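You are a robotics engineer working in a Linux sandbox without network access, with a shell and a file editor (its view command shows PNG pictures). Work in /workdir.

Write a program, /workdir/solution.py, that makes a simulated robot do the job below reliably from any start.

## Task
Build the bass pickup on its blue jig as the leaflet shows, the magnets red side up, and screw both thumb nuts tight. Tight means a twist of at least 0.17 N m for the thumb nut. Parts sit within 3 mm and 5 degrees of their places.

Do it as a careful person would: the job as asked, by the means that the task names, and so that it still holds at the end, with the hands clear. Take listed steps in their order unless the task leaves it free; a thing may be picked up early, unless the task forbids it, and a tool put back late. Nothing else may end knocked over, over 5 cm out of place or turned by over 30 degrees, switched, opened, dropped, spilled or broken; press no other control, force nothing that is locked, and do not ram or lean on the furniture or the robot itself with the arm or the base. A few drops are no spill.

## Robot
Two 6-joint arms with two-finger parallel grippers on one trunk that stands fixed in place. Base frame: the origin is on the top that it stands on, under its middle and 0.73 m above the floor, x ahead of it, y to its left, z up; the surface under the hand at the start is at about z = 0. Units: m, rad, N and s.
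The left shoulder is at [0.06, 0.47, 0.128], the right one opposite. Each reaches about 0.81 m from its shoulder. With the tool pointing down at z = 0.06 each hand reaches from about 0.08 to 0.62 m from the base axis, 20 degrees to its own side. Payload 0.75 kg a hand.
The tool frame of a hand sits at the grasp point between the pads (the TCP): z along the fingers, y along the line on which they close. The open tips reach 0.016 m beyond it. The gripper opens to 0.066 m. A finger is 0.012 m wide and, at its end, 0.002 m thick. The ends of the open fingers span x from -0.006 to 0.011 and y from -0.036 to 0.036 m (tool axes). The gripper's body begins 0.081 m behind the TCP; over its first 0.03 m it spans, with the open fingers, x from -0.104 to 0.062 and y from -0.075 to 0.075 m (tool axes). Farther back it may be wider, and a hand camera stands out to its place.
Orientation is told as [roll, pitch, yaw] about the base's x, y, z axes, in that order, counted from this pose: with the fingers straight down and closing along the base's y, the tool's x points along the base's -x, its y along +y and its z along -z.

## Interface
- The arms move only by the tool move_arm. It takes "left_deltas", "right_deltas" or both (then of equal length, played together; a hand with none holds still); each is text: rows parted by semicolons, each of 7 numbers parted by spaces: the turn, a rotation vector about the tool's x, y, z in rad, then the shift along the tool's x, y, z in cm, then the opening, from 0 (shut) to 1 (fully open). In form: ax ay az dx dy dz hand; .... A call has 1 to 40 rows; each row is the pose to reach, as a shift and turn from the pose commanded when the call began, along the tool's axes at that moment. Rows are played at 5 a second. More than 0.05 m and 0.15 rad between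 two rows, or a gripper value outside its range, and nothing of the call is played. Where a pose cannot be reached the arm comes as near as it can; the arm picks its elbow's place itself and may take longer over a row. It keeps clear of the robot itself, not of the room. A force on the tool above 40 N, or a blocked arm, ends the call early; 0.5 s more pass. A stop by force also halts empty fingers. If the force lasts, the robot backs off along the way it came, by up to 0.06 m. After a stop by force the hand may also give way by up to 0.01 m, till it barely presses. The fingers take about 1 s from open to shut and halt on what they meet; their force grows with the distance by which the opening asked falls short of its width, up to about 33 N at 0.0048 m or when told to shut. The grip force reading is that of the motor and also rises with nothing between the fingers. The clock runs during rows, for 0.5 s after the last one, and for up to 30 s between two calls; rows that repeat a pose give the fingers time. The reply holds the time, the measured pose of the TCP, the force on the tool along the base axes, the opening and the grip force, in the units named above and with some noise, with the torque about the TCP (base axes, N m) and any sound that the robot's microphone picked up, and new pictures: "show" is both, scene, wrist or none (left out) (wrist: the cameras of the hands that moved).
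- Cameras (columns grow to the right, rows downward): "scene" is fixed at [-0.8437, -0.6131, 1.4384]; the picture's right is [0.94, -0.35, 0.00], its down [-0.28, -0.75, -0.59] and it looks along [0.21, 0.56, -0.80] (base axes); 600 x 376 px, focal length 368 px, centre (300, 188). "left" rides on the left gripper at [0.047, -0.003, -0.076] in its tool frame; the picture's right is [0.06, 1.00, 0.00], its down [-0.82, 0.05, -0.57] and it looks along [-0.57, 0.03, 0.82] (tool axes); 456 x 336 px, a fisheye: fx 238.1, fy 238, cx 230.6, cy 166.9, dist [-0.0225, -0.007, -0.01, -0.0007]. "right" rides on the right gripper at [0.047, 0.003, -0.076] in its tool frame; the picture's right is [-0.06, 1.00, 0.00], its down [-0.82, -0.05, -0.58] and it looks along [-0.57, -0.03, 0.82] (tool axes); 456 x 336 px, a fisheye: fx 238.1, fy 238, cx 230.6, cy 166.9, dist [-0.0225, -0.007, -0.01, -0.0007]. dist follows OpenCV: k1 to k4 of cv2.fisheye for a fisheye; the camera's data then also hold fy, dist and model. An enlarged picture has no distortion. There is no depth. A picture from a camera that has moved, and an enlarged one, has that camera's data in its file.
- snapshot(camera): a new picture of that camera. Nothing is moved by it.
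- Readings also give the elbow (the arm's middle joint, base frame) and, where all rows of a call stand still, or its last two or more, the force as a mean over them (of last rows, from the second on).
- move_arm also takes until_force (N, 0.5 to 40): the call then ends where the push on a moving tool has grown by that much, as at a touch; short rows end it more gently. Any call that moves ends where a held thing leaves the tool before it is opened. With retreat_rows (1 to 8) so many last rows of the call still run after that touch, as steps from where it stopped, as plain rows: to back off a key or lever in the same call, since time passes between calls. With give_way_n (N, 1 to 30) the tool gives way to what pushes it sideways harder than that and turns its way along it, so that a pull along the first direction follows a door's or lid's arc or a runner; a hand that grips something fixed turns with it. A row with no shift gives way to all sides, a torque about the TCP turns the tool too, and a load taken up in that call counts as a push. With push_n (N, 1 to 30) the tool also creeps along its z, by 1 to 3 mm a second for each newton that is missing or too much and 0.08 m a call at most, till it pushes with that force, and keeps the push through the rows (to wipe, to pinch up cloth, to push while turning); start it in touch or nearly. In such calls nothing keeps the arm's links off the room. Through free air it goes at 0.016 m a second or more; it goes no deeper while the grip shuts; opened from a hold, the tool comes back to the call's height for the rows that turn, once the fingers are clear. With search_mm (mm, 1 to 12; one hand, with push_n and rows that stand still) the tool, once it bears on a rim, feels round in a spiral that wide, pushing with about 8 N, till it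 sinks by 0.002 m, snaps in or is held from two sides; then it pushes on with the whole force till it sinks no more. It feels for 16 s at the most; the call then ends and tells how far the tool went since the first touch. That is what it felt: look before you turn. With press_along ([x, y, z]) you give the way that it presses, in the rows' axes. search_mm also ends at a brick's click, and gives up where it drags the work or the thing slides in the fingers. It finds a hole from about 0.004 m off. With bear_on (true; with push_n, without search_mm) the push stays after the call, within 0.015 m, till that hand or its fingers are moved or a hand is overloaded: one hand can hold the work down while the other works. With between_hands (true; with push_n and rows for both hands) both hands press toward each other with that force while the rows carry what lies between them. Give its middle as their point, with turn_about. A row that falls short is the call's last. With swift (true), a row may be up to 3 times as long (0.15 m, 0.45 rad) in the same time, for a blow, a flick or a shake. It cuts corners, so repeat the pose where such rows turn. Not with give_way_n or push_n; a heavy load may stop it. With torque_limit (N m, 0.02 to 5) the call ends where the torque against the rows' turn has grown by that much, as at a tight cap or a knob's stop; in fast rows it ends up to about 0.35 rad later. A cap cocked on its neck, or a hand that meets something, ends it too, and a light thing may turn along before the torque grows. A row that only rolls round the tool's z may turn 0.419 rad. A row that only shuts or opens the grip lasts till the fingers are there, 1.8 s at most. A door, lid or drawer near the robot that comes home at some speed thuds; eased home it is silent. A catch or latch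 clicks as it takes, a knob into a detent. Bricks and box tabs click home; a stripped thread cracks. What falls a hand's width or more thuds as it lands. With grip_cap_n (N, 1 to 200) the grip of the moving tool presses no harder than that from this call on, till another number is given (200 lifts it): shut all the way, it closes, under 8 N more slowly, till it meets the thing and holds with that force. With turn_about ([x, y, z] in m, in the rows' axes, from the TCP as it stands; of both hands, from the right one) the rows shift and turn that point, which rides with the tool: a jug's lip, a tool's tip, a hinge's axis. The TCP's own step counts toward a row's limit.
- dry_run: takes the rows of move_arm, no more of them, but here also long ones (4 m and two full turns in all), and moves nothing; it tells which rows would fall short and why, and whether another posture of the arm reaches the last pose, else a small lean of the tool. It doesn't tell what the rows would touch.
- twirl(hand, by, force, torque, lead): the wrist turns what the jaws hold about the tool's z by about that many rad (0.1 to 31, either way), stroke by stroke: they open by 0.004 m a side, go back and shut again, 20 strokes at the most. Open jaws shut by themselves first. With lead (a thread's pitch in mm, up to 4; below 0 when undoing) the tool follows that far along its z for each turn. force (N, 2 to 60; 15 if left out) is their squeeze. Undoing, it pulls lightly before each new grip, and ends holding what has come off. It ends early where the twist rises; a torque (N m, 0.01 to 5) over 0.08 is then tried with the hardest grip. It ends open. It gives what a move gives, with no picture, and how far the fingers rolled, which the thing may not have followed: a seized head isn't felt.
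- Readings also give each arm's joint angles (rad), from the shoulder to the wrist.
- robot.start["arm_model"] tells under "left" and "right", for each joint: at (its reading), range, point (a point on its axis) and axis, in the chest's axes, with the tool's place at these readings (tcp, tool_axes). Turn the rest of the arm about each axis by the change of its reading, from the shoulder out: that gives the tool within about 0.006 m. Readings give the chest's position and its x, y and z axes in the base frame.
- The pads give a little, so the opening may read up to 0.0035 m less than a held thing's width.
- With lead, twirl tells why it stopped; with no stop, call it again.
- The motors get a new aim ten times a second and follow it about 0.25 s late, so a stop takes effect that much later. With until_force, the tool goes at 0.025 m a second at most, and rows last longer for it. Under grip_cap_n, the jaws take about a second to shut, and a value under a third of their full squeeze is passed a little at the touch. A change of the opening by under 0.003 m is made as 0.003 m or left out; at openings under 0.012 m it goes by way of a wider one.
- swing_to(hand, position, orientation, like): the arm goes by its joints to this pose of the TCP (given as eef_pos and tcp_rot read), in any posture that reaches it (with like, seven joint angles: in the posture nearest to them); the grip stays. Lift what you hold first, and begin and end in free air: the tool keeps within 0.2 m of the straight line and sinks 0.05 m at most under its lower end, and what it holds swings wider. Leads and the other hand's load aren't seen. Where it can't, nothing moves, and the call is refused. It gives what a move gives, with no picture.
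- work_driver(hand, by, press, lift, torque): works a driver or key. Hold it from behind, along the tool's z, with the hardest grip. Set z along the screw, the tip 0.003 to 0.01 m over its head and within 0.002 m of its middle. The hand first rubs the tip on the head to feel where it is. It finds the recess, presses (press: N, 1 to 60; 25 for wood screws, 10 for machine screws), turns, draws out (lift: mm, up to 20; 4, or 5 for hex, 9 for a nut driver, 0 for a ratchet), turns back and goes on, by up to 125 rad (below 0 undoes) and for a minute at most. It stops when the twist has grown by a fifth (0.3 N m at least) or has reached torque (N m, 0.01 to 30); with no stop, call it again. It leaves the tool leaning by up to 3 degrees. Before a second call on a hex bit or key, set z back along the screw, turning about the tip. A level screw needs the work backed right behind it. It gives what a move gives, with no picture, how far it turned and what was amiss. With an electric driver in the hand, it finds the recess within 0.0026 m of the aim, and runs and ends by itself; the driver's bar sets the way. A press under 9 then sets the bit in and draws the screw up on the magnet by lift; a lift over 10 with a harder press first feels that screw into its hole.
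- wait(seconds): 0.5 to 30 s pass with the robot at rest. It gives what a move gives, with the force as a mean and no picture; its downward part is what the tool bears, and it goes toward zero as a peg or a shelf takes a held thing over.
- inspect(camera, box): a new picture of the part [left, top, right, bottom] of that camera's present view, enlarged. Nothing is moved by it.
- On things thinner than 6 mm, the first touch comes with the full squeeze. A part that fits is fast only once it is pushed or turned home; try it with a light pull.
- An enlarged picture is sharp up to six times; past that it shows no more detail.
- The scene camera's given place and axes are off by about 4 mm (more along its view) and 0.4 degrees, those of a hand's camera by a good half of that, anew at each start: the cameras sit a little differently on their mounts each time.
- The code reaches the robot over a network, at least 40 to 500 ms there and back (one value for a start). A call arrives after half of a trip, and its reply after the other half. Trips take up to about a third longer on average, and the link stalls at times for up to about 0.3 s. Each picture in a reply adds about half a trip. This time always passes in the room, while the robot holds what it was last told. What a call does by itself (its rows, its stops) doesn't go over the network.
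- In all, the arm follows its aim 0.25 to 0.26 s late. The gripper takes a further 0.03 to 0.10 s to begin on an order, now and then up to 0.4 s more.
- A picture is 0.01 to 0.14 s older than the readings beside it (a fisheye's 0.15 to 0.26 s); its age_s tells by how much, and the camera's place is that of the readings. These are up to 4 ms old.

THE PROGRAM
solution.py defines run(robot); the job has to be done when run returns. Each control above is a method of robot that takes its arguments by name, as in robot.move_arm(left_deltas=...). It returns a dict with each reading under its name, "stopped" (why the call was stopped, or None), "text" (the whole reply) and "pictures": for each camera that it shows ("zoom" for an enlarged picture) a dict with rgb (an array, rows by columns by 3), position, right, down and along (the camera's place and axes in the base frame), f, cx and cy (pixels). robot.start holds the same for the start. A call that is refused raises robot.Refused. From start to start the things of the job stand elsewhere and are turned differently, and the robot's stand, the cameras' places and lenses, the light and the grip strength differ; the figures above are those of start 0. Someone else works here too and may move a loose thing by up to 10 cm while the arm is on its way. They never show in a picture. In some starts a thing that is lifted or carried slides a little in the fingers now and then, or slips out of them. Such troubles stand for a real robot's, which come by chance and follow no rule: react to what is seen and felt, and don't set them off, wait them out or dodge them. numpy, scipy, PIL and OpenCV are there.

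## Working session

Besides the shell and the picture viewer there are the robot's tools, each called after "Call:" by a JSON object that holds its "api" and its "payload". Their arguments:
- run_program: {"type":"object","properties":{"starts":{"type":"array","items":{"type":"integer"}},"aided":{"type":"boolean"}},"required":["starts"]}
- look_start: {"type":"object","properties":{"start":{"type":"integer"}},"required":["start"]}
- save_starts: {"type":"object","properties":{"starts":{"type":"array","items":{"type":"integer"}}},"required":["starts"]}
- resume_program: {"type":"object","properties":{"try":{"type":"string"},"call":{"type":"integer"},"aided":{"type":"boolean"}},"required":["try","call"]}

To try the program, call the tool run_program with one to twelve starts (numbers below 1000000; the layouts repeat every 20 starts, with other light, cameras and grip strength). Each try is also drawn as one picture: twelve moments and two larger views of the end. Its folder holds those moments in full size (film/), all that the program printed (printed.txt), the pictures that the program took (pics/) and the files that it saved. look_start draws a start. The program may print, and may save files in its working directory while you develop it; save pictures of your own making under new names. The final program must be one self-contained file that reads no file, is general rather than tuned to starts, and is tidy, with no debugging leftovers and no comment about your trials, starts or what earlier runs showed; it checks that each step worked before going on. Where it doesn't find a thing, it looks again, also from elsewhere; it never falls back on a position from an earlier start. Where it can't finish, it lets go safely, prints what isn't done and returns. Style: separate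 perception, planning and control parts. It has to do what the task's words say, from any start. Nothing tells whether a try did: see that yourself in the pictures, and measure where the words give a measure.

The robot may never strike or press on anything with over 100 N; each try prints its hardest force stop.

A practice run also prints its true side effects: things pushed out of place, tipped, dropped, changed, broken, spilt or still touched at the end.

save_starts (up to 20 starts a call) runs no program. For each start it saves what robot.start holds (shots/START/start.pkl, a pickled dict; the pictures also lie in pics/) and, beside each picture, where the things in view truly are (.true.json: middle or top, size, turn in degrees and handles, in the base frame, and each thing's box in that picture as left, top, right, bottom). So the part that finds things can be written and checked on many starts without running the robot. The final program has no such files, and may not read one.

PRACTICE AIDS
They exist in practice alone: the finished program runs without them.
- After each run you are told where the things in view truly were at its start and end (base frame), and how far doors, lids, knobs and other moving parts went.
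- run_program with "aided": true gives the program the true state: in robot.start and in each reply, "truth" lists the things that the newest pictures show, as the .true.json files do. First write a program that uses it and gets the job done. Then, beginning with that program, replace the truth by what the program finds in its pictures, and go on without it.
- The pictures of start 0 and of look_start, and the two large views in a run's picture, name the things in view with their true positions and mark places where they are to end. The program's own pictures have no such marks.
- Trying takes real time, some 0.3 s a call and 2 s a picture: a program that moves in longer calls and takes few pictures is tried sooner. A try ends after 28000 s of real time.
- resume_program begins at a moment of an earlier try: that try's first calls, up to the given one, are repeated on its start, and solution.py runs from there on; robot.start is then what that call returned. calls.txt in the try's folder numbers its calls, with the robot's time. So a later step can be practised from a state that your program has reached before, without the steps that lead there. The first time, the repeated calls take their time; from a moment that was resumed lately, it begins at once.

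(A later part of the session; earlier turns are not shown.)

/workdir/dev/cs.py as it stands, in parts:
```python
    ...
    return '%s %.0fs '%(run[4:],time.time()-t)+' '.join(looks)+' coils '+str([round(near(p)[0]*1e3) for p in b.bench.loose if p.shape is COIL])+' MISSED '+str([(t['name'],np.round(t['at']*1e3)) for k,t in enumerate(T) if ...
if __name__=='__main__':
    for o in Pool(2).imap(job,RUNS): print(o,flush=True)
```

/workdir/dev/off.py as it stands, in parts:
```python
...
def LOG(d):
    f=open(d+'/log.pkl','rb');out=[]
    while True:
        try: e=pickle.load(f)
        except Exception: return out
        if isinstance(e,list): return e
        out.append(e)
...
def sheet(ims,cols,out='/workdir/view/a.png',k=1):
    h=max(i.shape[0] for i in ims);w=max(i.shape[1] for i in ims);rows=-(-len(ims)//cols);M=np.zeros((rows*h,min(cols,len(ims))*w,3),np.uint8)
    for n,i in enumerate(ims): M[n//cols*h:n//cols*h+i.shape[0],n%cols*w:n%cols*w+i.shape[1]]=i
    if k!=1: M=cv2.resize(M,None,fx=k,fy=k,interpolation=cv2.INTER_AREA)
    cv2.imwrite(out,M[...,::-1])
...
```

```bash
cd /workdir; cat src/40_plan*
```

```text
# ======================================================================================
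# Planning
# ======================================================================================

STANDOFF = 30 * MM      # how far the hand stays back from a part to look at it
LIFT = 20 * MM          # how far a part rises straight before the arm swings
HOVER = 9 * MM          # how high a part is held over its guide for the first look
LET_GO = 5 * MM         # by how much the fingers open to let go


class Bench:
    """What stands where: the jig, other fixed things, loose parts and parts already built in."""

    def __init__(self):
        self.jig = None
        self.board = None       # where the jig stood at first: the board and the leaflet are known from there
        self.fixed, self.loose, self.built = [], [], []
        self.free_spots = []

    def stack(self, jig=None, but=()):
        """The jig and the parts on it, but for those in the given seats (None: the jig)."""
        jig = self.jig if jig is None else jig
        return [Thing(JIG, jig) if seat is None else Thing(seat.shape, jig @ seat.offset)
                for seat in [None] + self.built if seat not in but and jig is not None]

    def things(self, but=None):
        return self.stack() + self.fixed + [thing for thing in self.loose if thing is not but]

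    def ground(self, points):
        """Height of the board or table under the points; beside the board, other things may lie."""
        along, back, _ = carry(inverse(self.board), points).T
        return np.where(np.abs(along) > 0.40, 0.07, np.where(back > -0.151, BOARD_TOP, 0.0))

    def headroom(self, thing):
        """The gap to the ground, the leaflet's stand behind the jig and the robot's trunk."""
        points = carry(thing.pose, thing.shape.skin)
        if self.board is None:
            return points[:, 2].min() - JIG_TOP
        along, back, _ = carry(inverse(self.board), points).T
        leaflet = np.maximum(0.85 * (0.19 + 0.63 * (points[:, 2] - BOARD_TOP) - back), np.abs(along) - 0.22)
        return min((points[:, 2] - self.ground(points)).min(), leaflet.min(), points[:, 0].min() - 0.03)

    def elbowroom(self, thing, but=None):
        return min([clearance(thing, other) for other in self.things(but)], default=1.0)

    def room(self, thing, but=None):
        return min(self.headroom(thing), self.elbowroom(thing, but))

    def altitude(self, shape, m):
        corners = carry(m, shape.corners)
        return (corners[:, 2] - self.ground(corners)).min()

    def admits(self, thing, slack=0.0):
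        """Whether a thing could be at its pose, given the cameras' error; it may stick in a built part's holes."""
        top = thing.shape.highest(thing.pose)
        holed = [seat for seat in self.built
                 if seat.shape is not thing.shape and seat.shape.highest(self.jig @ seat.offset) < top - 2 * MM]
        return (self.headroom(Thing(thing.shape, shift(x=-8 * MM) @ thing.pose)) > -7 * MM
                and carry(inverse(self.board), thing.middle)[1] < 0.186
                and all(clearance(thing, other) > -2.5 * MM - slack for other in self.stack(but=holed) + self.fixed + self.loose))

    def floats(self, thing, but=None):
        """Whether neither the ground, nor a wooden rest, nor a known thing bears the thing up."""
        rest = REST_HEIGHT * (thing.shape in (PLATE, FRAME, MAGNET))
        return self.altitude(thing.shape, thing.pose) > rest + 4 * MM and self.elbowroom(thing, but) > 3 * MM

    def place_jig(self, m):
        """Stands the jig on the board at about this pose, its y axis away from the robot."""
        self.jig = raised(level(m if m[0, 1] > 0 else m @ rot_z(np.pi)), JIG_TOP - m[2, 3])
        self.board = self.jig if self.board is None else self.board

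    def grounded(self, shape, m):
        """The pose m, standing on the ground if it is within the cameras' error of it."""
        height = self.altitude(shape, m)
        return raised(m, -height) if -5 * MM < height < 3.5 * MM else m

    def lift_for(self, part):
        """How far a part has to rise to be free of what it touches."""
        tops = [other.shape.highest(other.pose) for other in self.things(part) if clearance(part, other) < 3 * MM]
        return max([LIFT] + [top + 5 * MM - part.shape.lowest(part.pose) for top in tops])

    def safe_height(self):
        return max([thing.shape.highest(thing.pose) for thing in self.things()], default=0.1) + 15 * MM


@dataclass(eq=False)
class Grasp:
    """The tool's pose in a part's frame, and the part's width between the fingers."""
    tool: np.ndarray
    width: float
    cost: float


def pinches(across, width, point, reach, cost=0.0, offset=FINGERTIP[0], leans=range(0, 360, 9)):
    """Grasps whose fingers reach past a point in a part (all in mm). They close along the part's y axis,
    turned about its x axis by the angle across."""
    closing, down = carry(rot_x(across * DEG), [(0, 1, 0), (0, 0, -1)])
    grasps = []
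    for sign, lean in itertools.product((1, -1), leans):
        along = carry(turn(closing * lean * DEG), down)
        axes = np.c_[np.cross(sign * closing, along), sign * closing, along]
        tool = pose(axes, np.array(point) * MM) @ shift(-offset, 0, reach * MM - FINGERTIP[2])
        grasps.append(Grasp(tool, width * MM, cost))
    return grasps


ASLANT, FROM_BELOW = range(-45, 46, 9), range(153, 208, 9)
TWIRLING_GRASP = pinches(0, 23.6, (0, 0, -4.75), 3.25, offset=0, leans=[0])[0]

# Grasps that a part is built in with.
GRASPS = {
    PLATE: pinches(0, 50, (0, 0, 0), 3.5, leans=ASLANT) + pinches(0, 50, (0, 0, 0), 1, 2, leans=ASLANT),
    FRAME: pinches(0, 50, (0, 0, -4), 2.5, leans=ASLANT) + pinches(0, 50, (0, 0, -3), 1, 1, leans=ASLANT),
    MAGNET: pinches(0, 8, (0, 0, -2), 2.2, leans=ASLANT) + pinches(0, 8, (11, 0, -1.5), 1.5, 2.5, leans=ASLANT),
    COIL: pinches(0, 22, (0, 0, -6), 4, leans=ASLANT) + pinches(0, 22, (0, 0, -0.75), 1.9, 1, leans=(0, -9, 9)),
    POLE: pinches(0, 9.5, (0, 0, -4.5), 3.5, leans=ASLANT) + pinches(0, 9.5, (0, 0, -6), 1.8, 1, leans=range(-54, 55, 6)),
    COVER: pinches(0, 50.8, (0, 0, -6), 5, leans=ASLANT),
    NUT: [TWIRLING_GRASP],
}

# Further grasps, which only serve to turn a part over or to bring it out into the open.
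MAKESHIFTS = {
    MAGNET: pinches(0, 8, (10, 0, -4), 1.5, 1) + pinches(90, 8, (10, 0, -4), 1.5, 1),
    COIL: (pinches(0, 22, (27, 0, -7), 4, 1.5) + pinches(90, 14, (19, 0, -7), 3, 1.5)
           + pinches(0, 22, (0, 0, -7), 4, 1.5, leans=FROM_BELOW)
           + pinches(90, 14, (0, 5, -7), 3, 2, leans=FROM_BELOW) + pinches(90, 14, (0, -5, -7), 3, 2, leans=ASLANT)
           + [grasp for across in (10, -10) for grasp in pinches(across, 23.5, (0, 0, -7), 3, 3, leans=(-9, 0, 9, 171, 180, 189))]
           + [grasp for across in (33, -33, 42, -42) for grasp in pinches(across, 26, (0, 0, -7), 3, 4, leans=ASLANT)]),
    POLE: pinches(0, 9.5, (0, 0, -6), 1.8, 1, leans=range(60, 91, 6)) + pinches(0, 9.5, (0, 0, -6), 1.8, 1, leans=range(-90, -59, 6)),
    COVER: pinches(0, 50.8, (0, 0, -8), 3, 1) + pinches(0, 50.8, (30, 0, -8), 3, 1.5),
    NUT: pinches(0, 23.6, (0, 0, -4.75), 3.25, 0.3) + pinches(0, 23.6, (0, 0, -6), 0.5, 1.5),
}


@dataclass
class Stance:
    """A part's pose when it is taken or let go, the fingers' opening there, and how far it then sinks."""
    cost: float
    pose: np.ndarray
    opening: float
    drop: float = 0.0


@dataclass
class Move:
    """A way to carry a part: to a seat, or (without one) to a spot where it can be taken anew."""
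    cost: float
    linkage: Linkage
    grasp: Grasp
    pick: Stance
    place: Stance
    seat: Seat = None


def awkwardness(linkage, tools):
    """A cost for leaning the hand and stretching the arm, for each of the tool poses."""
    lean = np.arccos(np.clip(-tools[:, 2, 2], -1, 1))
    wrists = tools[:, :3, 3] - (linkage.hand + LIFT) * tools[:, :3, 2] - linkage.shoulder
    stretch = np.linalg.norm(wrists, axis=1) / (linkage.upper + linkage.fore)
    swing = np.abs(np.arctan2(wrists[:, 1], wrists[:, 0]))
    cost = (lean / 0.5) ** 2 + (tools[:, 2, 1] / 0.4) ** 2 + (np.maximum(stretch - 0.95, 0) / 0.04) ** 2
    return np.where((lean < 64 * DEG) & (stretch < 1) & (swing < linkage.MOST_SWING + 0.08), cost, np.inf)


def turns_needed(shape, m):
    """How many quarter turns between the fingers it takes to bring a part upright."""
    along, _, up = m[2, :3]
    if (abs(up) if shape.two_faced else up) > 0.7:
        return 0
    return 1 if (up > -0.7 if shape.is_round else abs(along) > 0.7) else 2


def next_lies(shape, m):
    """The attitudes to put a part down in, on its way to upright."""
    return rolls(0) if turns_needed(shape, m) < 2 else pitches(90, -90)


class Planner:
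    """Chooses the arm, the grasp and the postures for each move."""

    THINKING_TIME = 12.0

    def __init__(self, bench, linkages):
        self.bench, self.linkages = bench, linkages
        self.random = np.random.default_rng(0)
        self.unrest = 0.0       # grows with failures, so that other ways get tried
        self.deadline = 0.0

    def plan(self, part, seat):
        """The part's move to its seat; failing that, to a spot where it is nearer to upright, or just has more room."""
        self.deadline = time.process_time() + self.THINKING_TIME
        return (self._to_seat(part, part.pose, seat)
                or self._to_spot(part, seat, next_lies(part.shape, part.pose))
                or self._to_spot(part, seat, [pose(part.shape.twins(part.pose)[0, :3, :3])]))

    def _cheapest(self, bounds, evaluate, patience):
        """Evaluates options in the order of their least possible cost, till no better one is likely."""
        outcomes = []
        for index in np.argsort(bounds):
            least = min((outcome.cost for outcome in outcomes), default=np.inf)
            if bounds[index] >= least - 0.05 or len(outcomes) == patience or time.process_time() > self.deadline:
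                break
            outcomes += filter(None, [evaluate(index, bounds[index])])
        return min(outcomes, key=lambda outcome: outcome.cost, default=None)

    def _to_seat(self, part, m, seat, patience=5):
        goals = seat.shape.twins(self.bench.jig @ seat.offset)
        move = self._best_move(part, m, GRASPS[part.shape], goals, 0.0, partial(self._over_seat, part, seat), patience)
        return move and replace(move, seat=seat)

    def _to_spot(self, part, seat, lies):
        shape = part.shape
        grasps = GRASPS[shape] + MAKESHIFTS.get(shape, [])
        spots = [spot for spot in self.bench.free_spots if self.bench.elbowroom(Thing(POLE, shift(*spot, 37 * MM)), part) > 18 * MM]

        def stands(places, attitudes):
            return np.array([self._standing(shape, spot, yaw, lie)
                             for spot in places for yaw in np.arange(12) * 30 * DEG for lie in attitudes])

        def has_sequel(m):
            if turns_needed(shape, m) == 0:
                return self._to_seat(part, m, seat, 1)
            goals = stands([carry(m, shape.middle)[:2]], next_lies(shape, m))
            return self._best_move(part, m, grasps, goals, 0.0, partial(self._over_spot, part, lambda m: True), 1)

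        if not spots:
            return None
        goals = stands(spots, lies)
        costs = 4 * np.linalg.norm(goals[:, :2, 3] - carry(self.bench.jig, (0, -0.08, 0))[:2], axis=1)
        return self._best_move(part, part.pose, grasps, goals, costs, partial(self._over_spot, part, has_sequel), 1)

    def _standing(self, shape, spot, yaw, lie):
        m = shift(*spot) @ rot_z(yaw) @ lie @ shift(*-shape.middle)
        return raised(m, BOARD_TOP - shape.lowest(m))

    def _best_move(self, part, m, grasps, goals, goal_costs, over_goal, patience):
        starts = part.shape.twins(m)
        ways = [(linkage, grasp, self._stirred(awkwardness(linkage, starts @ grasp.tool)),
                 self._stirred(awkwardness(linkage, goals @ grasp.tool) + goal_costs))
                for linkage in self.linkages for grasp in grasps]

        def evaluate(index, bound):
            linkage, grasp, picks, places = ways[index]
            pick = self._cheapest(picks, lambda k, cost: self._over_part(part, linkage, grasp, starts[k], cost), 2 * patience)
            place = pick and self._cheapest(places, lambda k, cost: over_goal(linkage, grasp, goals[k], cost), patience)
            return place and Move(bound - picks.min() - places.min() + pick.cost + place.cost, linkage, grasp, pick, place)

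        bounds = np.array([grasp.cost + picks.min() + places.min() for _, grasp, picks, places in ways])
        return self._cheapest(self._stirred(bounds), evaluate, patience)

    def _stirred(self, costs):
        return costs + self.random.uniform(0, 0.02 + self.unrest, len(costs))

    def _reaches(self, linkage, tool, rise, part=None):
        """Whether the hand can be at this pose, draw back from it and rise from it, with some play."""
        for m in (tool @ shift(z=-STANDOFF - 5 * MM), raised(tool, rise + 5 * MM), tool):
            q = linkage.joints_for(m)
            if q is None or (np.abs(q - linkage.limits.mean(axis=1)) > np.ptp(linkage.limits, axis=1) / 2 - linkage.PLAY).any():
                return False
        return self.bench.room(Thing(HAND, tool), part) > 8 * MM

    def _finger_room(self, tool, widths, part=None):
        return min(self.bench.elbowroom(Thing(fingers(width), tool), part) for width in widths)

    def _over_part(self, part, linkage, grasp, m, cost):
        tool = m @ grasp.tool
        if self.bench.headroom(Thing(fingers(grasp.width + 8 * MM), tool)) < 0.2 * MM:
            return None
        if not self._reaches(linkage, tool, LIFT, part):
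            return None
        stances = []
        for margin in (7 * MM, 4.5 * MM, 2.5 * MM):
            opening = grasp.width + 2 * margin
            room = self._finger_room(tool, (grasp.width, opening), part)
            if room > 0.5 * MM:
                stances.append(Stance(cost + (7 * MM - margin) / (5 * MM) + max(0, 4 * MM - room) / (2 * MM), m, opening))
            if room > 4 * MM:
                break
        return min(stances, key=lambda stance: stance.cost, default=None)

    def _over_seat(self, part, seat, linkage, grasp, m, cost):
        tool = m @ grasp.tool
        if not self._reaches(linkage, tool, seat.entry + HOVER, part):
            return None
        drop = 0.0
        while drop <= seat.entry - seat.catch:
            lack = 0.5 * MM - self._finger_room(raised(tool, drop), (grasp.width, grasp.width + LET_GO), part)
            if lack <= 0:
                wide = grasp.width + 2.4 * LET_GO
                roomy = self._finger_room(raised(tool, drop), [wide], part) > 0.4 * MM
                return Stance(cost + 0.5 * drop / seat.entry, m, wide if roomy else grasp.width + LET_GO, drop)
            drop += max(lack, 0.2 * MM)
        return None

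    def _over_spot(self, part, has_sequel, linkage, grasp, m, cost):
        tool, opening = m @ grasp.tool, grasp.width + 2 * LET_GO
        hand, there = Thing(fingers(opening), tool), Thing(part.shape, m)
        fits = (self.bench.headroom(hand) > 0.5 * MM and self.bench.elbowroom(there, part) > 12 * MM
                and self._reaches(linkage, tool, LIFT, part) and self.bench.elbowroom(hand, part) > 5 * MM)
        return Stance(cost, m, opening) if fits and has_sequel(m) else None

    def viewpoint(self, linkage, target, distance, yaw, pitch=0.0, row=130):
        """A posture that shows the target on this row of the picture; the hand leans if it has to."""
        slope = (row - 167) / 238
        axes = rot_z(yaw) @ rot_y(pitch) @ pose(TOOL_DOWN)
        tool = shift(*-carry(axes @ linkage.true_mount(), distance * np.array([0, np.sin(slope), np.cos(slope)]))) @ axes
        inward = unit((linkage.shoulder - target) * (1, 1, 0))
        for lean, way in itertools.product(np.arange(0, 0.7, 0.12), (inward, (1, 0, 0), -inward)):
            m = shift(*target) @ turn(lean * np.cross(UP, way)) @ tool
            q = linkage.joints_for(m)
            if q is not None and min(self.bench.room(Thing(shape, m)) for shape in (HAND, fingers(0.066))) > 12 * MM:
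                return q
        return None

    def route(self, linkage, start, end, load=None):
        """Postures from start to end that keep the hand and its load above everything."""
        bodies = [Thing(HAND, np.eye(4)), Thing(fingers(0.066 if load is None else 0.05), np.eye(4))] + [load] * bool(load)
        height = self.bench.safe_height()

        def lack(q):
            placed = [Thing(body.shape, linkage.true_tool(q) @ body.pose) for body in bodies]
            return max(height - min(thing.shape.lowest(thing.pose) for thing in placed), 10 * MM - self.bench.headroom(placed[0]))

        def lifted(q):
            for _ in range(4):
                missing = min(lack(q), 0.08)
                if missing < 2 * MM:
                    break
                upright = linkage.joints_for(raised(linkage.true_tool(q), missing))
                q = q - np.eye(6)[1] * missing / 0.5 if upright is None else upright
            return q

        if np.abs(end - start).max() < 0.08:
            return [end]
        count = 2 + int(np.abs(end - start).max() / 0.25)
        return [lifted(q) for q in np.linspace(lifted(start), lifted(end), count)] + [end]
```

```bash
cd /workdir; cat src/50_arm*; cat dev/harness.py; cat dev/ov.py dev/sv.py dev/rv.py dev/rs.py
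```

```text
# ======================================================================================
# Control
# ======================================================================================

class Arm:
    """Moves one soft arm to true poses, working against the friction in its joints.

    A joint comes to rest anywhere in a band around its aim, and slips by some millirad once it
    is pulled beyond that band. So each move leads the joints by their friction.
    """

    LAG = np.array([6.0, 11.5, 7.0, 2.5, 2.5, 4.0]) * 1e-3          # how far a moving joint trails, rad
    LEAST_SLIP = np.array([1.5, 2.0, 2.0, 2.5, 2.5, 2.5]) * 1e-3    # the shortest step that it makes
    SCATTER = np.array([1.5, 2.2, 2.2, 2.0, 2.5, 2.2]) * 1e-3       # by how much a step goes astray
    MOST_BIAS = 0.06
    SHOULDER = np.eye(6)[1]
    FULL_WIDTH = 0.066

    def __init__(self, robot, side):
        self.robot, self.side = robot, side
        self.linkage = Linkage(robot.start, side)
        self.lens = Lens(robot.start["pictures"][side])
        self.opening = 1.0
        self.load = None        # the part in the hand, in the tool's frame
        self.read(robot.start)
        self.rebase()

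    def read(self, reply):
        """Joins the coarse angle readings with the fine position reading."""
        side = self.side
        rotation = Rotation.from_euler("xyz", reply[side + "_tcp_rot"]).as_matrix() @ TOOL_DOWN
        rough = np.array(reply[side + "_joint angles"])[Linkage.JOINTS]
        m, jacobian = self.linkage.forward(rough)
        miss = np.r_[reply[side + "_eef_pos"] - m[:3, 3], rotvec_of(pose(rotation) @ inverse(m))]
        weighted = jacobian.T * np.repeat([225.0, 1.0], 3)
        self.q = rough + np.linalg.solve(weighted @ jacobian + np.eye(6), weighted @ miss)
        self.width = reply[side + "_gripper_width"]
        self.reply = reply

    @property
    def tool(self):
        return self.linkage.true_tool(self.q)

    def photograph(self, box=None):
        """A picture from the hand camera, enlarged to the box if one is given."""
        if box is None:
            picture = self.robot.snapshot(camera=self.side)["pictures"][self.side]
        else:
            picture = self.robot.inspect(camera=self.side, box=[int(edge) for edge in box])["pictures"]["zoom"]
        return View(picture, self.linkage, self.q.copy(), self.width)

    def look_at(self, points, margin):
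        """An enlarged picture of these points and a margin around them."""
        seen = carry(inverse(self.linkage.true_camera(self.q)), points)
        pixels = self.lens.pixels(seen)
        half = np.maximum(np.ptp(pixels, axis=0) / 2 + margin * self.lens.focal / np.linalg.norm(seen, axis=1).mean(), 30)
        middle = np.clip((pixels.min(axis=0) + pixels.max(axis=0)) / 2, 0, self.lens.size)
        return self.photograph(np.r_[np.maximum(middle - half, 0), np.minimum(middle + half, self.lens.size)])

    def _command_for(self, q):
        return self.linkage.forward(q - self.linkage.droop(q) - self.bias)[0]

    def rebase(self):
        """Takes the present posture for the one commanded."""
        self.bias = np.zeros(6)
        self.aim = self.q.copy()
        self.sent = self._command_for(self.q)

    def play(self, path, width=None, free=False, **options):
        """Sends joint postures as rows; tells whether they were played to the end.

        free: the arm touches nothing, so that where it ends shows how the motors' aim has drifted.
        """
        if width is not None:
            self.opening = float(np.clip(width / self.FULL_WIDTH, 0, 1))
        before = expected = self.q
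        lead_in = int(np.abs(path[0] - self.aim).max() / 0.15 + gap(self.sent, self._command_for(path[0])) / 0.045)
        path = list(np.linspace(self.aim, path[0], lead_in + 2)[1:-1]) + list(path)
        for q in path:
            expected = np.clip(expected, q - self.LAG, q + self.LAG)
        while len(path):
            turned = np.abs(np.array(path[:40]) - self.aim)[:, [0, 3, 4, 5]].sum(axis=1)
            count = max(1, int(np.argmax(np.r_[turned > 2.8, True])))
            part, path = path[:count], path[count:]
            if not self._send([difference(self.sent, self._command_for(q)) for q in part], part[-1], options):
                return False
        if free:
            self._learn_drift(self.q - before, expected - before)
        return True

    def _send(self, steps, aim, options):
        rows = "; ".join(" ".join("%.5f" % v for v in (*step[3:], *step[:3] * 100, self.opening)) for step in steps)
        self.read(self.robot.move_arm(**{self.side + "_deltas": rows}, **options))
        if self.reply["stopped"] or any("out of reach" in key for key in self.reply):
            say("   STOP", str(self.reply["stopped"]).replace("; the commanded pose is now the measured one", "").replace("stopped in ", ""), [k for k in self.reply if "reach" in k])  # dev
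            self.rebase()
            return False
        self.aim, self.sent = np.array(aim), self.sent @ nudge(steps[-1])
        return True

    def _learn_drift(self, moved, expected):
        surprise = moved - expected
        pulled, slipped = np.abs(expected) > 1e-3, np.abs(moved) > np.maximum(1.3e-3, 0.3 * np.minimum(np.abs(expected), 0.01))
        drift = 0.6 * surprise * (pulled | slipped) + np.sign(surprise) * (1e-3 * (pulled > slipped) + 0.5 * self.LAG * (slipped > pulled))
        drift = np.clip(self.bias + drift, -self.MOST_BIAS, self.MOST_BIAS) - self.bias
        self.bias += drift
        self.aim += drift

    def _spaced(self, postures, step):
        """Postures along the given ones, at most a step apart, easing in and out."""
        dense = np.vstack([np.linspace(a, b, 8, endpoint=False) for a, b in zip(postures, postures[1:])] + [postures[-1]])
        tools = [self.linkage.forward(q)[0] for q in dense]
        effort = np.cumsum([0] + [max(gap(a, b) / step, np.linalg.norm(difference(a, b)[3:]) / 0.12, 1e-9)
                                  for a, b in zip(tools, tools[1:])])
        count = int(np.ceil(effort[-1])) + 1
        pace = np.minimum(1.0, 0.5 * np.minimum(np.arange(count) + 1, count - np.arange(count)))
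        marks = np.cumsum(pace) / pace.sum() * effort[-1]
        return [np.array([np.interp(mark, effort, dense[:, j]) for j in range(6)]) for mark in marks]

    def follow(self, postures, step, width=None, **options):
        """Goes through the postures, leading each joint by its friction."""
        path = self._spaced([self.q] + list(postures), step)
        way, led = np.zeros(6), []
        for before, q in zip([self.q] + path, path):
            way = np.where(np.abs(q - before) > 3e-4, np.sign(q - before), way)
            led.append(q + way * self.LAG)
        return self.play(led + [led[-1], path[-1]], width, **options)

    def straight(self, target, step=0.012, width=None, **options):
        """Takes the tool along a straight line to the target."""
        start = self.tool
        swing = difference(start, target)[3:]
        postures = [self.linkage.joints_for(pose((start @ turn(share * swing))[:3, :3], place))
                    for count in [2 + int(gap(start, target) / 0.02)]
                    for share, place in zip(np.linspace(0, 1, count), np.linspace(start[:3, 3], target[:3, 3], count))][1:]
        return all(q is not None for q in postures) and self.follow(postures, step, width, **options)

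    def settle(self, target, point, aside, height, yaw=0.012, rounds=8):
        """Nudges joints till a point that rides with the tool is within the tolerances of its place."""
        tolerances = np.array([aside, aside, height, 0.018, 0.018, yaw])
        hopeless = gap(self.tool @ shift(*point), target @ shift(*point)) + 3.5 * MM
        for remaining in range(rounds, -1, -1):
            tool = self.tool
            miss = np.r_[carry(target, point) - carry(tool, point), rotvec_of(target @ inverse(tool))] / tolerances
            there = np.hypot(*miss[:2]) < 1 and (np.abs(miss[2:]) < (1, 1.5, 1.5, 1)).all()
            if there or not remaining or np.linalg.norm((miss * tolerances)[:3]) > hopeless:
                break
            slopes = self.linkage.forward(self.q)[1]
            slopes[:3] += np.cross(slopes[3:].T, tool[:3, :3] @ point).T
            need = self._best_slip(slopes / tolerances[:, None], miss)
            before, way = self.q.copy(), np.sign(need)
            if not self.play([before + need + way * self.LAG] * 3 + [before + need], free=True):
                return False
            SLIPS.append((need, self.bias.copy(), self.q - before))  # dev
        say("   settle", rounds - remaining, there, miss * tolerances * 1e3)  # dev
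        return there

    def _best_slip(self, slopes, wanted):
        """Steps for the few joints that make good the most of a miss, given that each step goes astray."""
        def option(joints):
            steps = np.zeros(6)
            steps[joints] = np.linalg.lstsq(slopes[:, joints], wanted, rcond=1e-3)[0]
            steps = np.sign(steps) * np.maximum(np.abs(steps), self.LEAST_SLIP)
            return np.sum((slopes @ steps - wanted) ** 2) + np.sum((slopes * self.SCATTER)[:, joints] ** 2), steps

        subsets = (list(joints) for size in range(1, 7) for joints in itertools.combinations(range(6), size))
        return min(map(option, subsets), key=lambda pair: pair[0])[1]

    def shoulder_turn(self, height):
        """The turn of the shoulder alone that raises the tool by this height."""
        return self.SHOULDER * height / self.linkage.forward(self.q)[1][2, 1]

    def dip(self, depth):
        """Lowers the tool a little by the shoulder alone, which leaves the other joints where they stick."""
        start, step = self.q.copy(), self.shoulder_turn(-depth)
        lead = self.SHOULDER * self.LAG * np.sign(step)
        return self.play([start + lead + share * step for share in (0.2, 0.4, 0.6, 0.8, 1, 1)] + [start + step])

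    def feel_in(self, down, radius, push):
        """Lets the arm bear down and feel round for the hole, then eases it."""
        along = [float(v) for v in down @ self.tool[:3, :3]]
        unstopped = self.play([self.aim] * 2, push_n=push, search_mm=radius / MM, press_along=along)
        say("   felt", [np.array(v) * 1e3 for k, v in self.reply.items() if "first touch" in k], np.array(self.reply[self.side + "_ft_force"]), self.width * 1e3)  # dev
        if unstopped:
            self.ease()

    def ease(self):
        """Ends a push that has stayed after its call, by sending the arm to where it is."""
        self.rebase()
        angles = Rotation.from_matrix(self.sent[:3, :3] @ TOOL_DOWN).as_euler("xyz")
        try:
            self.read(self.robot.swing_to(hand=self.side, position=self.sent[:3, 3].tolist(), orientation=angles.tolist(),
                                          like=list(self.reply[self.side + "_joint angles"])))
            say("   eased", (self.q - self.aim) * 1e3, self.reply["stopped"])  # dev
        except self.robot.Refused:
            say("   REFUSED", str(_sys.exc_info()[1]))  # dev
            self.play([self.q + self.shoulder_turn(12 * MM)] * 2)
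            self.rebase()

    def relax(self, width):
        """Stops pressing on whatever holds the arm up, and opens the fingers."""
        self.play([self.q] * 2)
        self.grip(width)

    def roll(self, angle, step, **options):
        """Turns the hand alone about the fingers' axis, at most to its joint's end; tells whether nothing stopped it."""
        aim, sign = self.aim.copy(), self.linkage.signs[5]
        aim[5] = np.clip(aim[5] + sign * angle, *self.linkage.limits[5] + (0.1, -0.1))
        angle = sign * (aim[5] - self.aim[5])
        return self._send(np.linspace(0, angle, 2 + int(abs(angle) / step))[1:, None] * np.eye(6)[5], aim, options)

    def met_torque(self):
        return "torque" in (self.reply["stopped"] or "")

    def grip(self, width):
        """Opens or shuts the fingers with the arm at rest."""
        self.play([self.aim] * 2, width)

    def let_go(self, width, pressing=True):
        """Opens the fingers to this width and draws them back."""
        (self.relax if pressing else self.grip)(width)
        self.load = None
        self.straight(self.tool @ shift(z=-STANDOFF), 7 * MM)

    def holds(self, width):
        return width - 4.5 * MM < self.width < width + 2 * MM


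class Crew:
    """Both arms. Only one at a time works over the bench; the other waits at its side."""

    def __init__(self, robot):
        self.arms = {arm.linkage: arm for arm in (Arm(robot, "left"), Arm(robot, "right"))}
        self.bench = Bench()
        self.planner = Planner(self.bench, list(self.arms))
        self.out = set(self.arms.values())

    def arm_for(self, place):
        return min(self.arms.values(), key=lambda arm: np.linalg.norm(arm.linkage.shoulder - place))

    def park(self, arm):
        if arm in self.out:
            rest = shift(*arm.linkage.shoulder[:2] * (1, 0.85) + (0.24, 0), 0.2) @ pose(TOOL_DOWN)
            if self._go(arm, arm.linkage.joints_for(rest), arm.FULL_WIDTH):
                self.out.remove(arm)

    def travel(self, arm, q, width=None):
        """Takes the arm to a posture, over everything that stands about; an empty hand opens to the width."""
        for other in self.out - {arm}:
            self.park(other)
        self.out.add(arm)
        return q is not None and self._go(arm, q, width)

    def _go(self, arm, q, width):
        route = self.planner.route(arm.linkage, arm.q, q, arm.load)
        width = None if arm.load else width
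        if width is not None and width > arm.width + 3 * MM and len(route) > 1 and arm.tool[2, 3] < self.bench.safe_height():
            arm.follow(route[:1], 0.035)
            route = route[1:]
        return arm.follow(route, 0.035, width, free=True)
# ---------------- dev harness (not part of the final program) ----------------
import pickle as _pk, time as _time, traceback as _tb, io as _io, sys as _sys, os as _os, base64 as _b64, zlib as _zl
SLIPS = []; SHOWN = []
import faulthandler as _fh, signal as _sg, resource as _rs
_T0 = _time.time(); LIMIT = 3300
def _bark(*a): raise Halt('WATCHDOG')
def _dog(t):
    _fh.dump_traceback_later(t + 100, exit=True, file=_OUT)
    try: _sg.signal(_sg.SIGALRM, _bark); _sg.alarm(t)
    except ValueError: pass
    if _time.time() - _T0 > LIMIT: _bark()
class Rec:
    """Records every call and reply."""
    def __init__(s, robot):
        s._r = robot; s.start = robot.start; s.Refused = robot.Refused; s.file = open('log.pkl', 'wb'); s.last = robot.start; s.truth = robot.start.get('truth'); s.n = 0; s.t = 0
    def __getattr__(s, name):
        f = getattr(s._r, name)
        def call(**kw):
            _dog(900); r = f(**kw); _dog(900); s.n += 1; s.t = r.get('time', s.t)
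            s.put(name, kw, r)
            if 'left_eef_pos' in r: s.last = r
            if r.get('truth'): s.truth = r['truth']
            return r
        return call
    def put(s, *e): _pk.dump(e, s.file); s.file.flush()
_OUT = None; REC = None
def _fmt(a):
    if isinstance(a, (float, np.floating)): return '%.2f' % a
    if isinstance(a, np.ndarray): return '[' + ' '.join('%.1f' % v for v in a.ravel()) + ']'
    if isinstance(a, (list, tuple)): return '(' + ' '.join(_fmt(v) for v in a) + ')'
    return str(a)
def say(*a):
    if REC is None: print(*map(_fmt, a)); return
    print('[%d %.0fs]' % (REC.n, REC.t), *map(_fmt, a), file=_OUT); _OUT.flush()
SHAPES = {s.name: s for s in (JIG, HOLDER, PLATE, FRAME, MAGNET, COIL, POLE, COVER, NUT)}
def show(view, *found):
    """Saves the view with the fitted edges drawn on it, and what is needed to fit it again."""
    if REC is None: return
    im = np.ascontiguousarray(view.rgb.copy())
    for c, f in zip([(0, 255, 0), (255, 0, 255), (0, 255, 255)], found):
        if f is None: continue
        keep = view.others; view.others = [o for o in keep if o.shape is not f.shape or gap(o.pose, f.pose) > 0.004]
        for p in view.pixels(carry(f.pose, view.edges_of(f.shape, f.pose)[:, :3])).round().astype(int): im[p[1], p[0]] = c
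        view.others = keep
    im = np.ascontiguousarray(im[::-1, ::-1]); cv2.putText(im, '%d %s' % (REC.n, ' '.join('%.2f' % f.score for f in found if f)), (3, 12), 0, 0.42, (0, 255, 0), 1)
    _os.makedirs('o', exist_ok=True); cv2.imwrite('o/%04d.png' % REC.n, im[..., ::-1])
    SHOWN.append(dict(n=REC.n, errors=view.linkage.errors, others=[(o.shape.name, o.pose) for o in view.others], found=[(f.shape.name, f.pose) for f in found if f]))
def describe(b, m):
    t0, t1 = m.pick.pose @ m.grasp.tool, m.place.pose @ m.grasp.tool
    return [b.crew.arms[m.linkage].side, 'seat' if m.seat else 'SPOT', 'cost', m.cost, 'lean', (np.pi - tilt(t0)) / DEG, (np.pi - tilt(t1)) / DEG, 'open', m.pick.opening * 1e3, 'drop', m.place.drop * 1e3, t1[:3, 3] * 1e3]
def state_of(b):
    T = lambda ts: [(t.shape.name, t.pose, t.score) for t in ts]
    return dict(arms=[dict(errors=a.linkage.errors, bias=a.bias, aim=a.aim, sent=a.sent, opening=a.opening, out=a in b.crew.out) for a in b.crew.arms.values()],
                jig=b.bench.jig, board=b.bench.board, fixed=T(b.bench.fixed), loose=T(b.bench.loose), built=[SEATS.index(q) for q in b.bench.built], spots=b.bench.free_spots)
def restore(b, st, reply=None):
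    T = lambda ts: [Thing(SHAPES[n], *m) for n, *m in ts]
    for a, d in zip(b.crew.arms.values(), st['arms']):
        a.linkage.errors, a.bias, a.aim, a.sent, a.opening = d['errors'], d['bias'].copy(), d['aim'].copy(), d['sent'], d['opening']
        if not d['out']: b.crew.out.discard(a)
        if reply is not None: a.read(reply)
    b.bench.board = st.get('board', st['jig']); b.bench.jig, b.bench.fixed, b.bench.loose, b.bench.built, b.bench.free_spots = st['jig'], T(st['fixed']), T(st['loose']), (SEATS[:st['built']] if isinstance(st['built'], int) else [SEATS[k] for k in st['built']]), st['spots']
TRIES = 16; RESUME = None; LAST = 18; BODY = None; STATES = {}
class Halt(BaseException): pass
def nut_yaws(): return [(t['yaw'], round(t['centre'][1] * 1e3)) for t in (REC.truth or []) if t['name'] == 'thumb nut' and t['centre'][2] > 0.05]
def checkpoint(b):
    if REC is None: return
    STATES[REC.n] = dict(state_of(b), reply={k: v for k, v in REC.last.items() if k != 'pictures'}); say('=== STATE', len(b.bench.built), 'real', round(_time.time() - _T0))
    _pk.dump(STATES, open('states.pkl', 'wb')); _pk.dump((SLIPS, SHOWN), open('extra.pkl', 'wb'))
    if len(b.bench.built) >= LAST: raise Failure('LAST')
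def _body(robot):
    Builder.ATTEMPTS = TRIES
    if RESUME:
        start, n, st = _pk.loads(_zl.decompress(_b64.b64decode(RESUME))); reply = robot.start
        if 'left_eef_pos' not in reply: reply = st['reply']
        robot.start = start; robot.n = n; robot.put('start', {}, start); robot.put('resume', dict(n=n), reply); robot.last = reply; b = Builder(robot); restore(b, st, reply)
    else:
        robot.put('start', {}, robot.start); b = Builder(robot)
    try:
        if not RESUME: b.prepare()
        if BODY: return BODY(b)
        b.assemble(); checkpoint(b); b.retighten()
    except Failure as failure:
        say('FAILURE', failure); print('Not finished:', failure)
    b.finish()
def run(robot):
    global _OUT, REC, _T0
    _T0 = _time.time()
    _OUT = open('dev.txt', 'w'); REC = Rec(robot); t = _time.time(); _dog(900)
    try: _body(REC)
    except BaseException: say(_tb.format_exc()); print(_tb.format_exc()[-300:])
    _sg.alarm(0); say('real %.0f s, cpu %.0f s, %d MB' % (_time.time() - t, _time.process_time(), _rs.getrusage(0).ru_maxrss / 1024))
    _pk.dump((SLIPS, SHOWN), open('extra.pkl', 'wb')); _pk.dump(STATES, open('states.pkl', 'wb'))
import sys,glob,cv2,numpy as np
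run=min(glob.glob('/workdir/runs/'+sys.argv[1]+'*'),key=len);ims=[]
for a in sys.argv[2:]:
    if '-' in a: lo,hi=map(int,a.split('-'));fs=[f for f in sorted(glob.glob(run+'/o/*.png')) if lo<=int(f[-8:-4])<=hi]
    else: fs=[run+'/o/%04d.png'%int(a)]
    ims+=[cv2.imread(f) for f in fs]
cols=min(len(ims),3 if len(ims)<=6 else 4);h=max(i.shape[0] for i in ims);w=max(i.shape[1] for i in ims);M=np.zeros((-(-len(ims)//cols)*h,cols*w,3),np.uint8)
for n,i in enumerate(ims): M[n//cols*h:n//cols*h+i.shape[0],n%cols*w:n%cols*w+i.shape[1]]=i
if M.shape[1]>1400: M=cv2.resize(M,None,fx=1400/M.shape[1],fy=1400/M.shape[1],interpolation=cv2.INTER_AREA)
cv2.imwrite('/workdir/view/a.png',M)
"""sv.py RUN lo hi NAME: all pictures of these calls, with the truth of NAME"""
from off import *
d=min(glob.glob('/workdir/runs/'+sys.argv[1]+'*'),key=len);lo,hi=map(int,sys.argv[2:4]);ims=[];n=0;last=None
for name,kw,r in LOG(d)[1:]:
    n=kw['n'] if name=='resume' else n+1
    if lo<=n<=hi and name=='inspect':
        im=np.ascontiguousarray(r['pictures']['zoom']['rgb'][::-1,::-1]);cv2.putText(im,str(n),(3,14),0,0.5,(0,255,0),1);ims.append(im)
        t=[(t['centre'],t['yaw'],t['tilt']) for t in r.get('truth',[]) if sys.argv[4:] and sys.argv[4] in t['name']]
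        if t!=last: print(n,t)
        last=t
sheet(ims[:12],4,k=0.76)
"""Rebuild views of a recorded run: V=views(run) -> {call: View}"""
from off import *
import os
def views(run):
    d=min(glob.glob('/workdir/runs/'+run+'*'),key=len)
    log=LOG(d);st=log[0][2]
    class R: start=st
    arms={s:Arm(R,s) for s in('left','right')};V={};n=0
    shown={s['n']:s for s in pickle.load(open(d+'/extra.pkl','rb'))[1]}
    for name,kw,r in log[1:]:
        if name=='mark': continue
        if name=='resume': n=kw['n']
        else: n+=1
        if 'left_eef_pos' in r:
            for a in arms.values(): a.read(r)
        if name in('inspect','snapshot') and n in shown:
            a=arms[kw['camera']];pic=list(r['pictures'].values())[0];s=shown[n]
            a.linkage.errors=s['errors']
            v=View(pic,a.linkage,a.q.copy(),a.width);v.side=a.side;v.truth=r.get('truth');v.n=n
            v.others=[Thing(SHAPES[k],m) for k,m in s['others']];v.found=[(SHAPES[k],m) for k,m in s['found']];V[n]=v
    return V
"""views of a re-search in a recorded run, with the bench state before it"""
from rv import *
import time
def research(run, lo, hi, state):
    d=min(glob.glob('/workdir/runs/'+run+'*'),key=len);log=LOG(d);st=log[0][2]
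    S=pickle.load(open(d+'/states.pkl','rb'))[state]
    class R: start=st
    b=Builder(R);restore(b,S);arms={a.side:a for a in b.crew.arms.values()};V=[];n=0;T=None
    for name,kw,r in log[1:]:
        if name=='mark': continue
        if name=='resume': n=kw['n']
        else: n+=1
        if n>hi: break
        if 'left_eef_pos' in r:
            for a in arms.values(): a.read(r)
        if name=='inspect' and n>=lo:
            a=arms[kw['camera']];v=View(r['pictures']['zoom'],a.linkage,a.q.copy(),a.width);v.n=n;V.append(v);T=r.get('truth') or T
    return b,V,T
```

```bash
cd /workdir; grep -n "seated bar" runs/023_start21/dev.txt | head -30;  grep -n "seated bar" runs/023_start26/dev.txt | head -20; grep -n "seated bar" runs/023_start28/dev.txt | head -20; ls runs/023_start21 | head; ls runs/023_start21/ | wc -l
```

```text
112:[287 633s]   seated bar magnet 0.63 121 [-0.2 0.1 8.4 -3.8 1.1 -0.9] 2
114:[289 637s]   seated bar magnet 0.94 72 [-0.3 0.1 0.6 -9.7 -0.7 1.0] 2
133:[313 670s]   seated bar magnet 0.80 108 [0.1 0.3 2.1 -2.2 -0.9 -1.6] 2
135:[313 670s]   seated bar magnet 0.57 100 [-0.0 0.1 4.8 1.5 0.2 0.2] 3
137:[315 674s]   seated bar magnet 0.00 0 [0.0 0.0 0.0 0.0 0.0 0.0] 3
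139:[317 678s]   seated bar magnet 0.00 100 [-0.2 -0.4 0.1 0.0 -1.0 0.8] 3
141:[320 686s]   seated bar magnet 0.68 100 [-0.0 -0.5 2.6 -1.4 -0.7 -0.4] 3
143:[322 691s]   seated bar magnet 0.32 104 [-0.1 -0.4 9.7 -6.5 4.3 2.5] 3
101:[196 404s]   seated bar magnet 0.00 69 [-0.2 -0.5 0.0 2.1 -5.4 0.4] 2
103:[198 408s]   seated bar magnet 0.32 91 [-0.0 -0.2 1.6 -1.2 0.4 0.4] 2
105:[200 412s]   seated bar magnet 0.00 66 [-0.2 -0.4 0.0 3.0 -4.7 -0.1] 2
107:[203 420s]   seated bar magnet 0.49 100 [0.1 -0.1 7.7 0.3 -6.1 0.5] 2
109:[205 425s]   seated bar magnet 0.33 83 [-0.1 0.3 1.1 1.4 -18.6 -3.8] 2
150:[267 549s]   seated bar magnet 0.68 120 [-0.1 -0.1 8.5 27.2 -2.6 6.1] 2
152:[269 553s]   seated bar magnet 0.89 91 [0.4 -0.1 6.3 -10.6 -5.6 2.6] 2
154:[271 558s]   seated bar magnet 0.47 100 [-0.1 0.1 3.4 -0.4 1.2 4.7] 2
156:[274 565s]   seated bar magnet 0.60 121 [-0.1 0.0 9.5 -13.8 1.0 -0.6] 2
158:[276 571s]   seated bar magnet 0.97 83 [0.2 -0.4 6.8 -12.0 10.0 12.0] 2
288:[416 883s]   seated bar magnet 0.95 107 [0.5 -0.0 8.0 -25.1 -11.2 -6.3] 2
290:[418 887s]   seated bar magnet 0.80 91 [0.3 0.4 6.6 -14.2 3.3 -2.0] 2
292:[420 892s]   seated bar magnet 0.91 100 [0.6 0.1 6.4 -3.4 6.0 -3.2] 2
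294:[423 899s]   seated bar magnet 0.93 100 [0.4 0.1 7.9 -5.8 -4.7 -2.7] 2
296:[425 905s]   seated bar magnet 0.90 83 [0.3 0.7 5.9 -3.8 -1.0 -4.1] 2
315:[444 932s]   seated bar magnet 0.59 100 [0.2 0.5 0.9 -2.0 3.4 -0.4] 2
317:[446 936s]   seated bar magnet 0.83 91 [0.6 0.3 7.7 -25.7 -0.1 -1.7] 2
319:[448 940s]   seated bar magnet 0.57 121 [0.0 0.1 9.0 -15.8 -0.6 0.2] 2
321:[451 948s]   seated bar magnet 0.48 121 [0.2 0.0 8.3 8.1 -8.7 -4.3] 2
323:[453 953s]   seated bar magnet 0.96 83 [0.8 0.9 6.7 -10.3 9.0 1.8] 2
101:[224 512s]   seated bar magnet 0.53 100 [0.0 -0.1 6.7 0.9 3.0 0.1] 2
103:[226 517s]   seated bar magnet 0.00 0 [0.0 0.0 0.0 0.0 0.0 0.0] 2
105:[228 521s]   seated bar magnet 0.54 100 [-0.0 -0.1 6.6 -1.6 1.8 -0.5] 2
107:[231 529s]   seated bar magnet 0.00 100 [-0.0 0.3 0.2 -0.6 1.5 -3.0] 2
109:[233 535s]   seated bar magnet 0.66 83 [-0.0 -0.1 1.0 -8.7 3.5 -2.0] 2
212:[336 796s]   seated bar magnet 0.95 100 [-0.2 0.4 7.6 -1.3 -9.9 -6.8] 2
214:[338 801s]   seated bar magnet 0.93 91 [-0.4 0.1 7.7 -19.2 6.1 -2.8] 2
216:[340 806s]   seated bar magnet 0.91 100 [0.2 0.4 7.5 -4.1 16.3 -7.1] 2
218:[343 814s]   seated bar magnet 0.94 100 [-0.2 0.3 6.8 0.7 4.2 -6.5] 2
220:[345 820s]   seated bar magnet 0.96 83 [-0.2 0.3 7.5 -11.2 -4.5 -7.2] 2
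299:[423 1014s]   seated bar magnet 0.00 100 [-0.3 0.4 0.1 -0.1 -0.4 4.7] 2
301:[425 1019s]   seated bar magnet 0.91 91 [1.0 0.3 8.0 -25.8 -3.2 -0.0] 2
303:[427 1023s]   seated bar magnet 0.58 121 [-0.1 0.4 10.8 -20.7 -2.2 2.0] 2
305:[430 1031s]   seated bar magnet 0.48 100 [-0.1 -0.1 1.1 -2.2 -1.7 1.9] 2
307:[432 1037s]   seated bar magnet 0.81 104 [-0.3 0.4 8.4 -22.9 -2.0 2.6] 2
407:[536 1288s]   seated bar magnet 0.93 110 [-0.3 -0.4 8.1 20.9 -16.1 7.0] 2
409:[538 1292s]   seated bar magnet 0.86 91 [-0.5 0.1 6.3 -7.6 -3.7 3.1] 2
411:[540 1297s]   seated bar magnet 0.96 104 [-0.1 -0.3 8.2 20.9 -18.2 6.9] 2
413:[543 1305s]   seated bar magnet 0.83 100 [-0.3 -0.4 6.4 -0.8 -3.7 4.3] 2
415:[545 1311s]   seated bar magnet 0.96 83 [-0.6 -0.3 7.3 -10.0 -2.5 4.5] 2
calls.txt
dev.txt
extra.pkl
film
film.png
log.pkl
o
pics
printed.txt
solution.py
11
```

```bash
cd /workdir/dev; cat > raw.py <<'E'
"""raw.py RUN n n ...: raw inspect pictures of these calls"""
from off import *
def raws(run, ns):
    d=min(glob.glob('/workdir/runs/'+run+'*'),key=len);ims=[];n=0
    for name,kw,r in LOG(d)[1:]:
        n=kw['n'] if name=='resume' else n+1
        if n in ns and name=='inspect':
            im=np.ascontiguousarray(r['pictures']['zoom']['rgb'][::-1,::-1]);cv2.putText(im,run[-2:]+' '+str(n),(3,14),0,0.5,(0,255,0),1);ims.append(im)
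    return ims
if __name__=='__main__':
    ims=[]
    for a in sys.argv[1:]:
        run,ns=a.split(':');ims+=raws(run,[int(x) for x in ns.split(',')])
    sheet(ims,4 if len(ims)>6 else 3,k=0.76 if len(ims)>6 else 1)
E
cat off.py; python3 raw.py 023_start26:196,198,200,203,205 023_start28:224,226,228,231,233 023_start21:317,320
```

```text
import sys,pickle,glob; sys.path.insert(0,'/workdir/dev')
from sol import *
np.set_printoptions(linewidth=200,suppress=True,precision=2)
def truth_of(things,name): return [t for t in things if t['name']==name]
def top_pose(t): return shift(t['centre'][0], t['centre'][1], t['foot_top_z'][1]) @ rot_z(t['yaw'] * DEG)
def LOG(d):
    f=open(d+'/log.pkl','rb');out=[]
    while True:
        try: e=pickle.load(f)
        except Exception: return out
        if isinstance(e,list): return e
        out.append(e)
def load(run):
    """views with tags from a recorded run"""
    log=pickle.load(open(f'/workdir/runs/{run}/log.pkl','rb'));st=log[0][2]
    class R: start=st
    arms={s:Arm(R,s) for s in('left','right')};V=[];tag=None;n=0;mk={}
    for name,kw,r in log[1:]:
        if name=='mark': tag=kw['tag'];mk=kw;continue
        n+=1
        if 'left_eef_pos' in r:
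            for a in arms.values(): a.read(r)
        if name in('inspect','snapshot') and kw['camera']!='scene':
            a=arms[kw['camera']];pic=list(r['pictures'].values())[0]
            v=View(pic,a.linkage,a.q.copy(),a.width);v.tag=tag;v.side=a.side;v.truth=r.get('truth');v.n=n;v.mark=mk;V.append(v)
    return st,arms,V
def overlay(v,items,k=1.0,fingers=True,label=''):
    im=np.ascontiguousarray(cv2.resize(v.rgb,None,fx=k,fy=k,interpolation=cv2.INTER_CUBIC))
    for c,(sh,m) in zip(itertools.cycle([(0,255,0),(255,0,255),(0,255,255),(255,255,0)]),items):
        e=v.edges_of(sh,m)
        for p in (v.pixels(carry(m,e[:,:3]))+0.5)*k:
            x,y=int(p[0]),int(p[1]); im[y:y+1+(k>1.4),x:x+1+(k>1.4)]=c
    im=np.ascontiguousarray(im[::-1,::-1]); cv2.putText(im,str(label),(3,12),0,0.42,(0,255,0),1); return im
def sheet(ims,cols,out='/workdir/view/a.png',k=1):
    h=max(i.shape[0] for i in ims);w=max(i.shape[1] for i in ims);rows=-(-len(ims)//cols);M=np.zeros((rows*h,min(cols,len(ims))*w,3),np.uint8)
    for n,i in enumerate(ims): M[n//cols*h:n//cols*h+i.shape[0],n%cols*w:n%cols*w+i.shape[1]]=i
    if k!=1: M=cv2.resize(M,None,fx=k,fy=k,interpolation=cv2.INTER_AREA)
    cv2.imwrite(out,M[...,::-1])
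def ortho(v,z,x0,x1,y0,y1,res=0.25*MM):
    X,Y=np.meshgrid(np.arange(x1,x0,-res),np.arange(y1,y0,-res),indexing='ij')
    px=v.pixels(np.dstack([X,Y,np.full_like(X,z)]));im=sample(v.rgb,px);im[~v.lens.holds(px)]=0;return im
```

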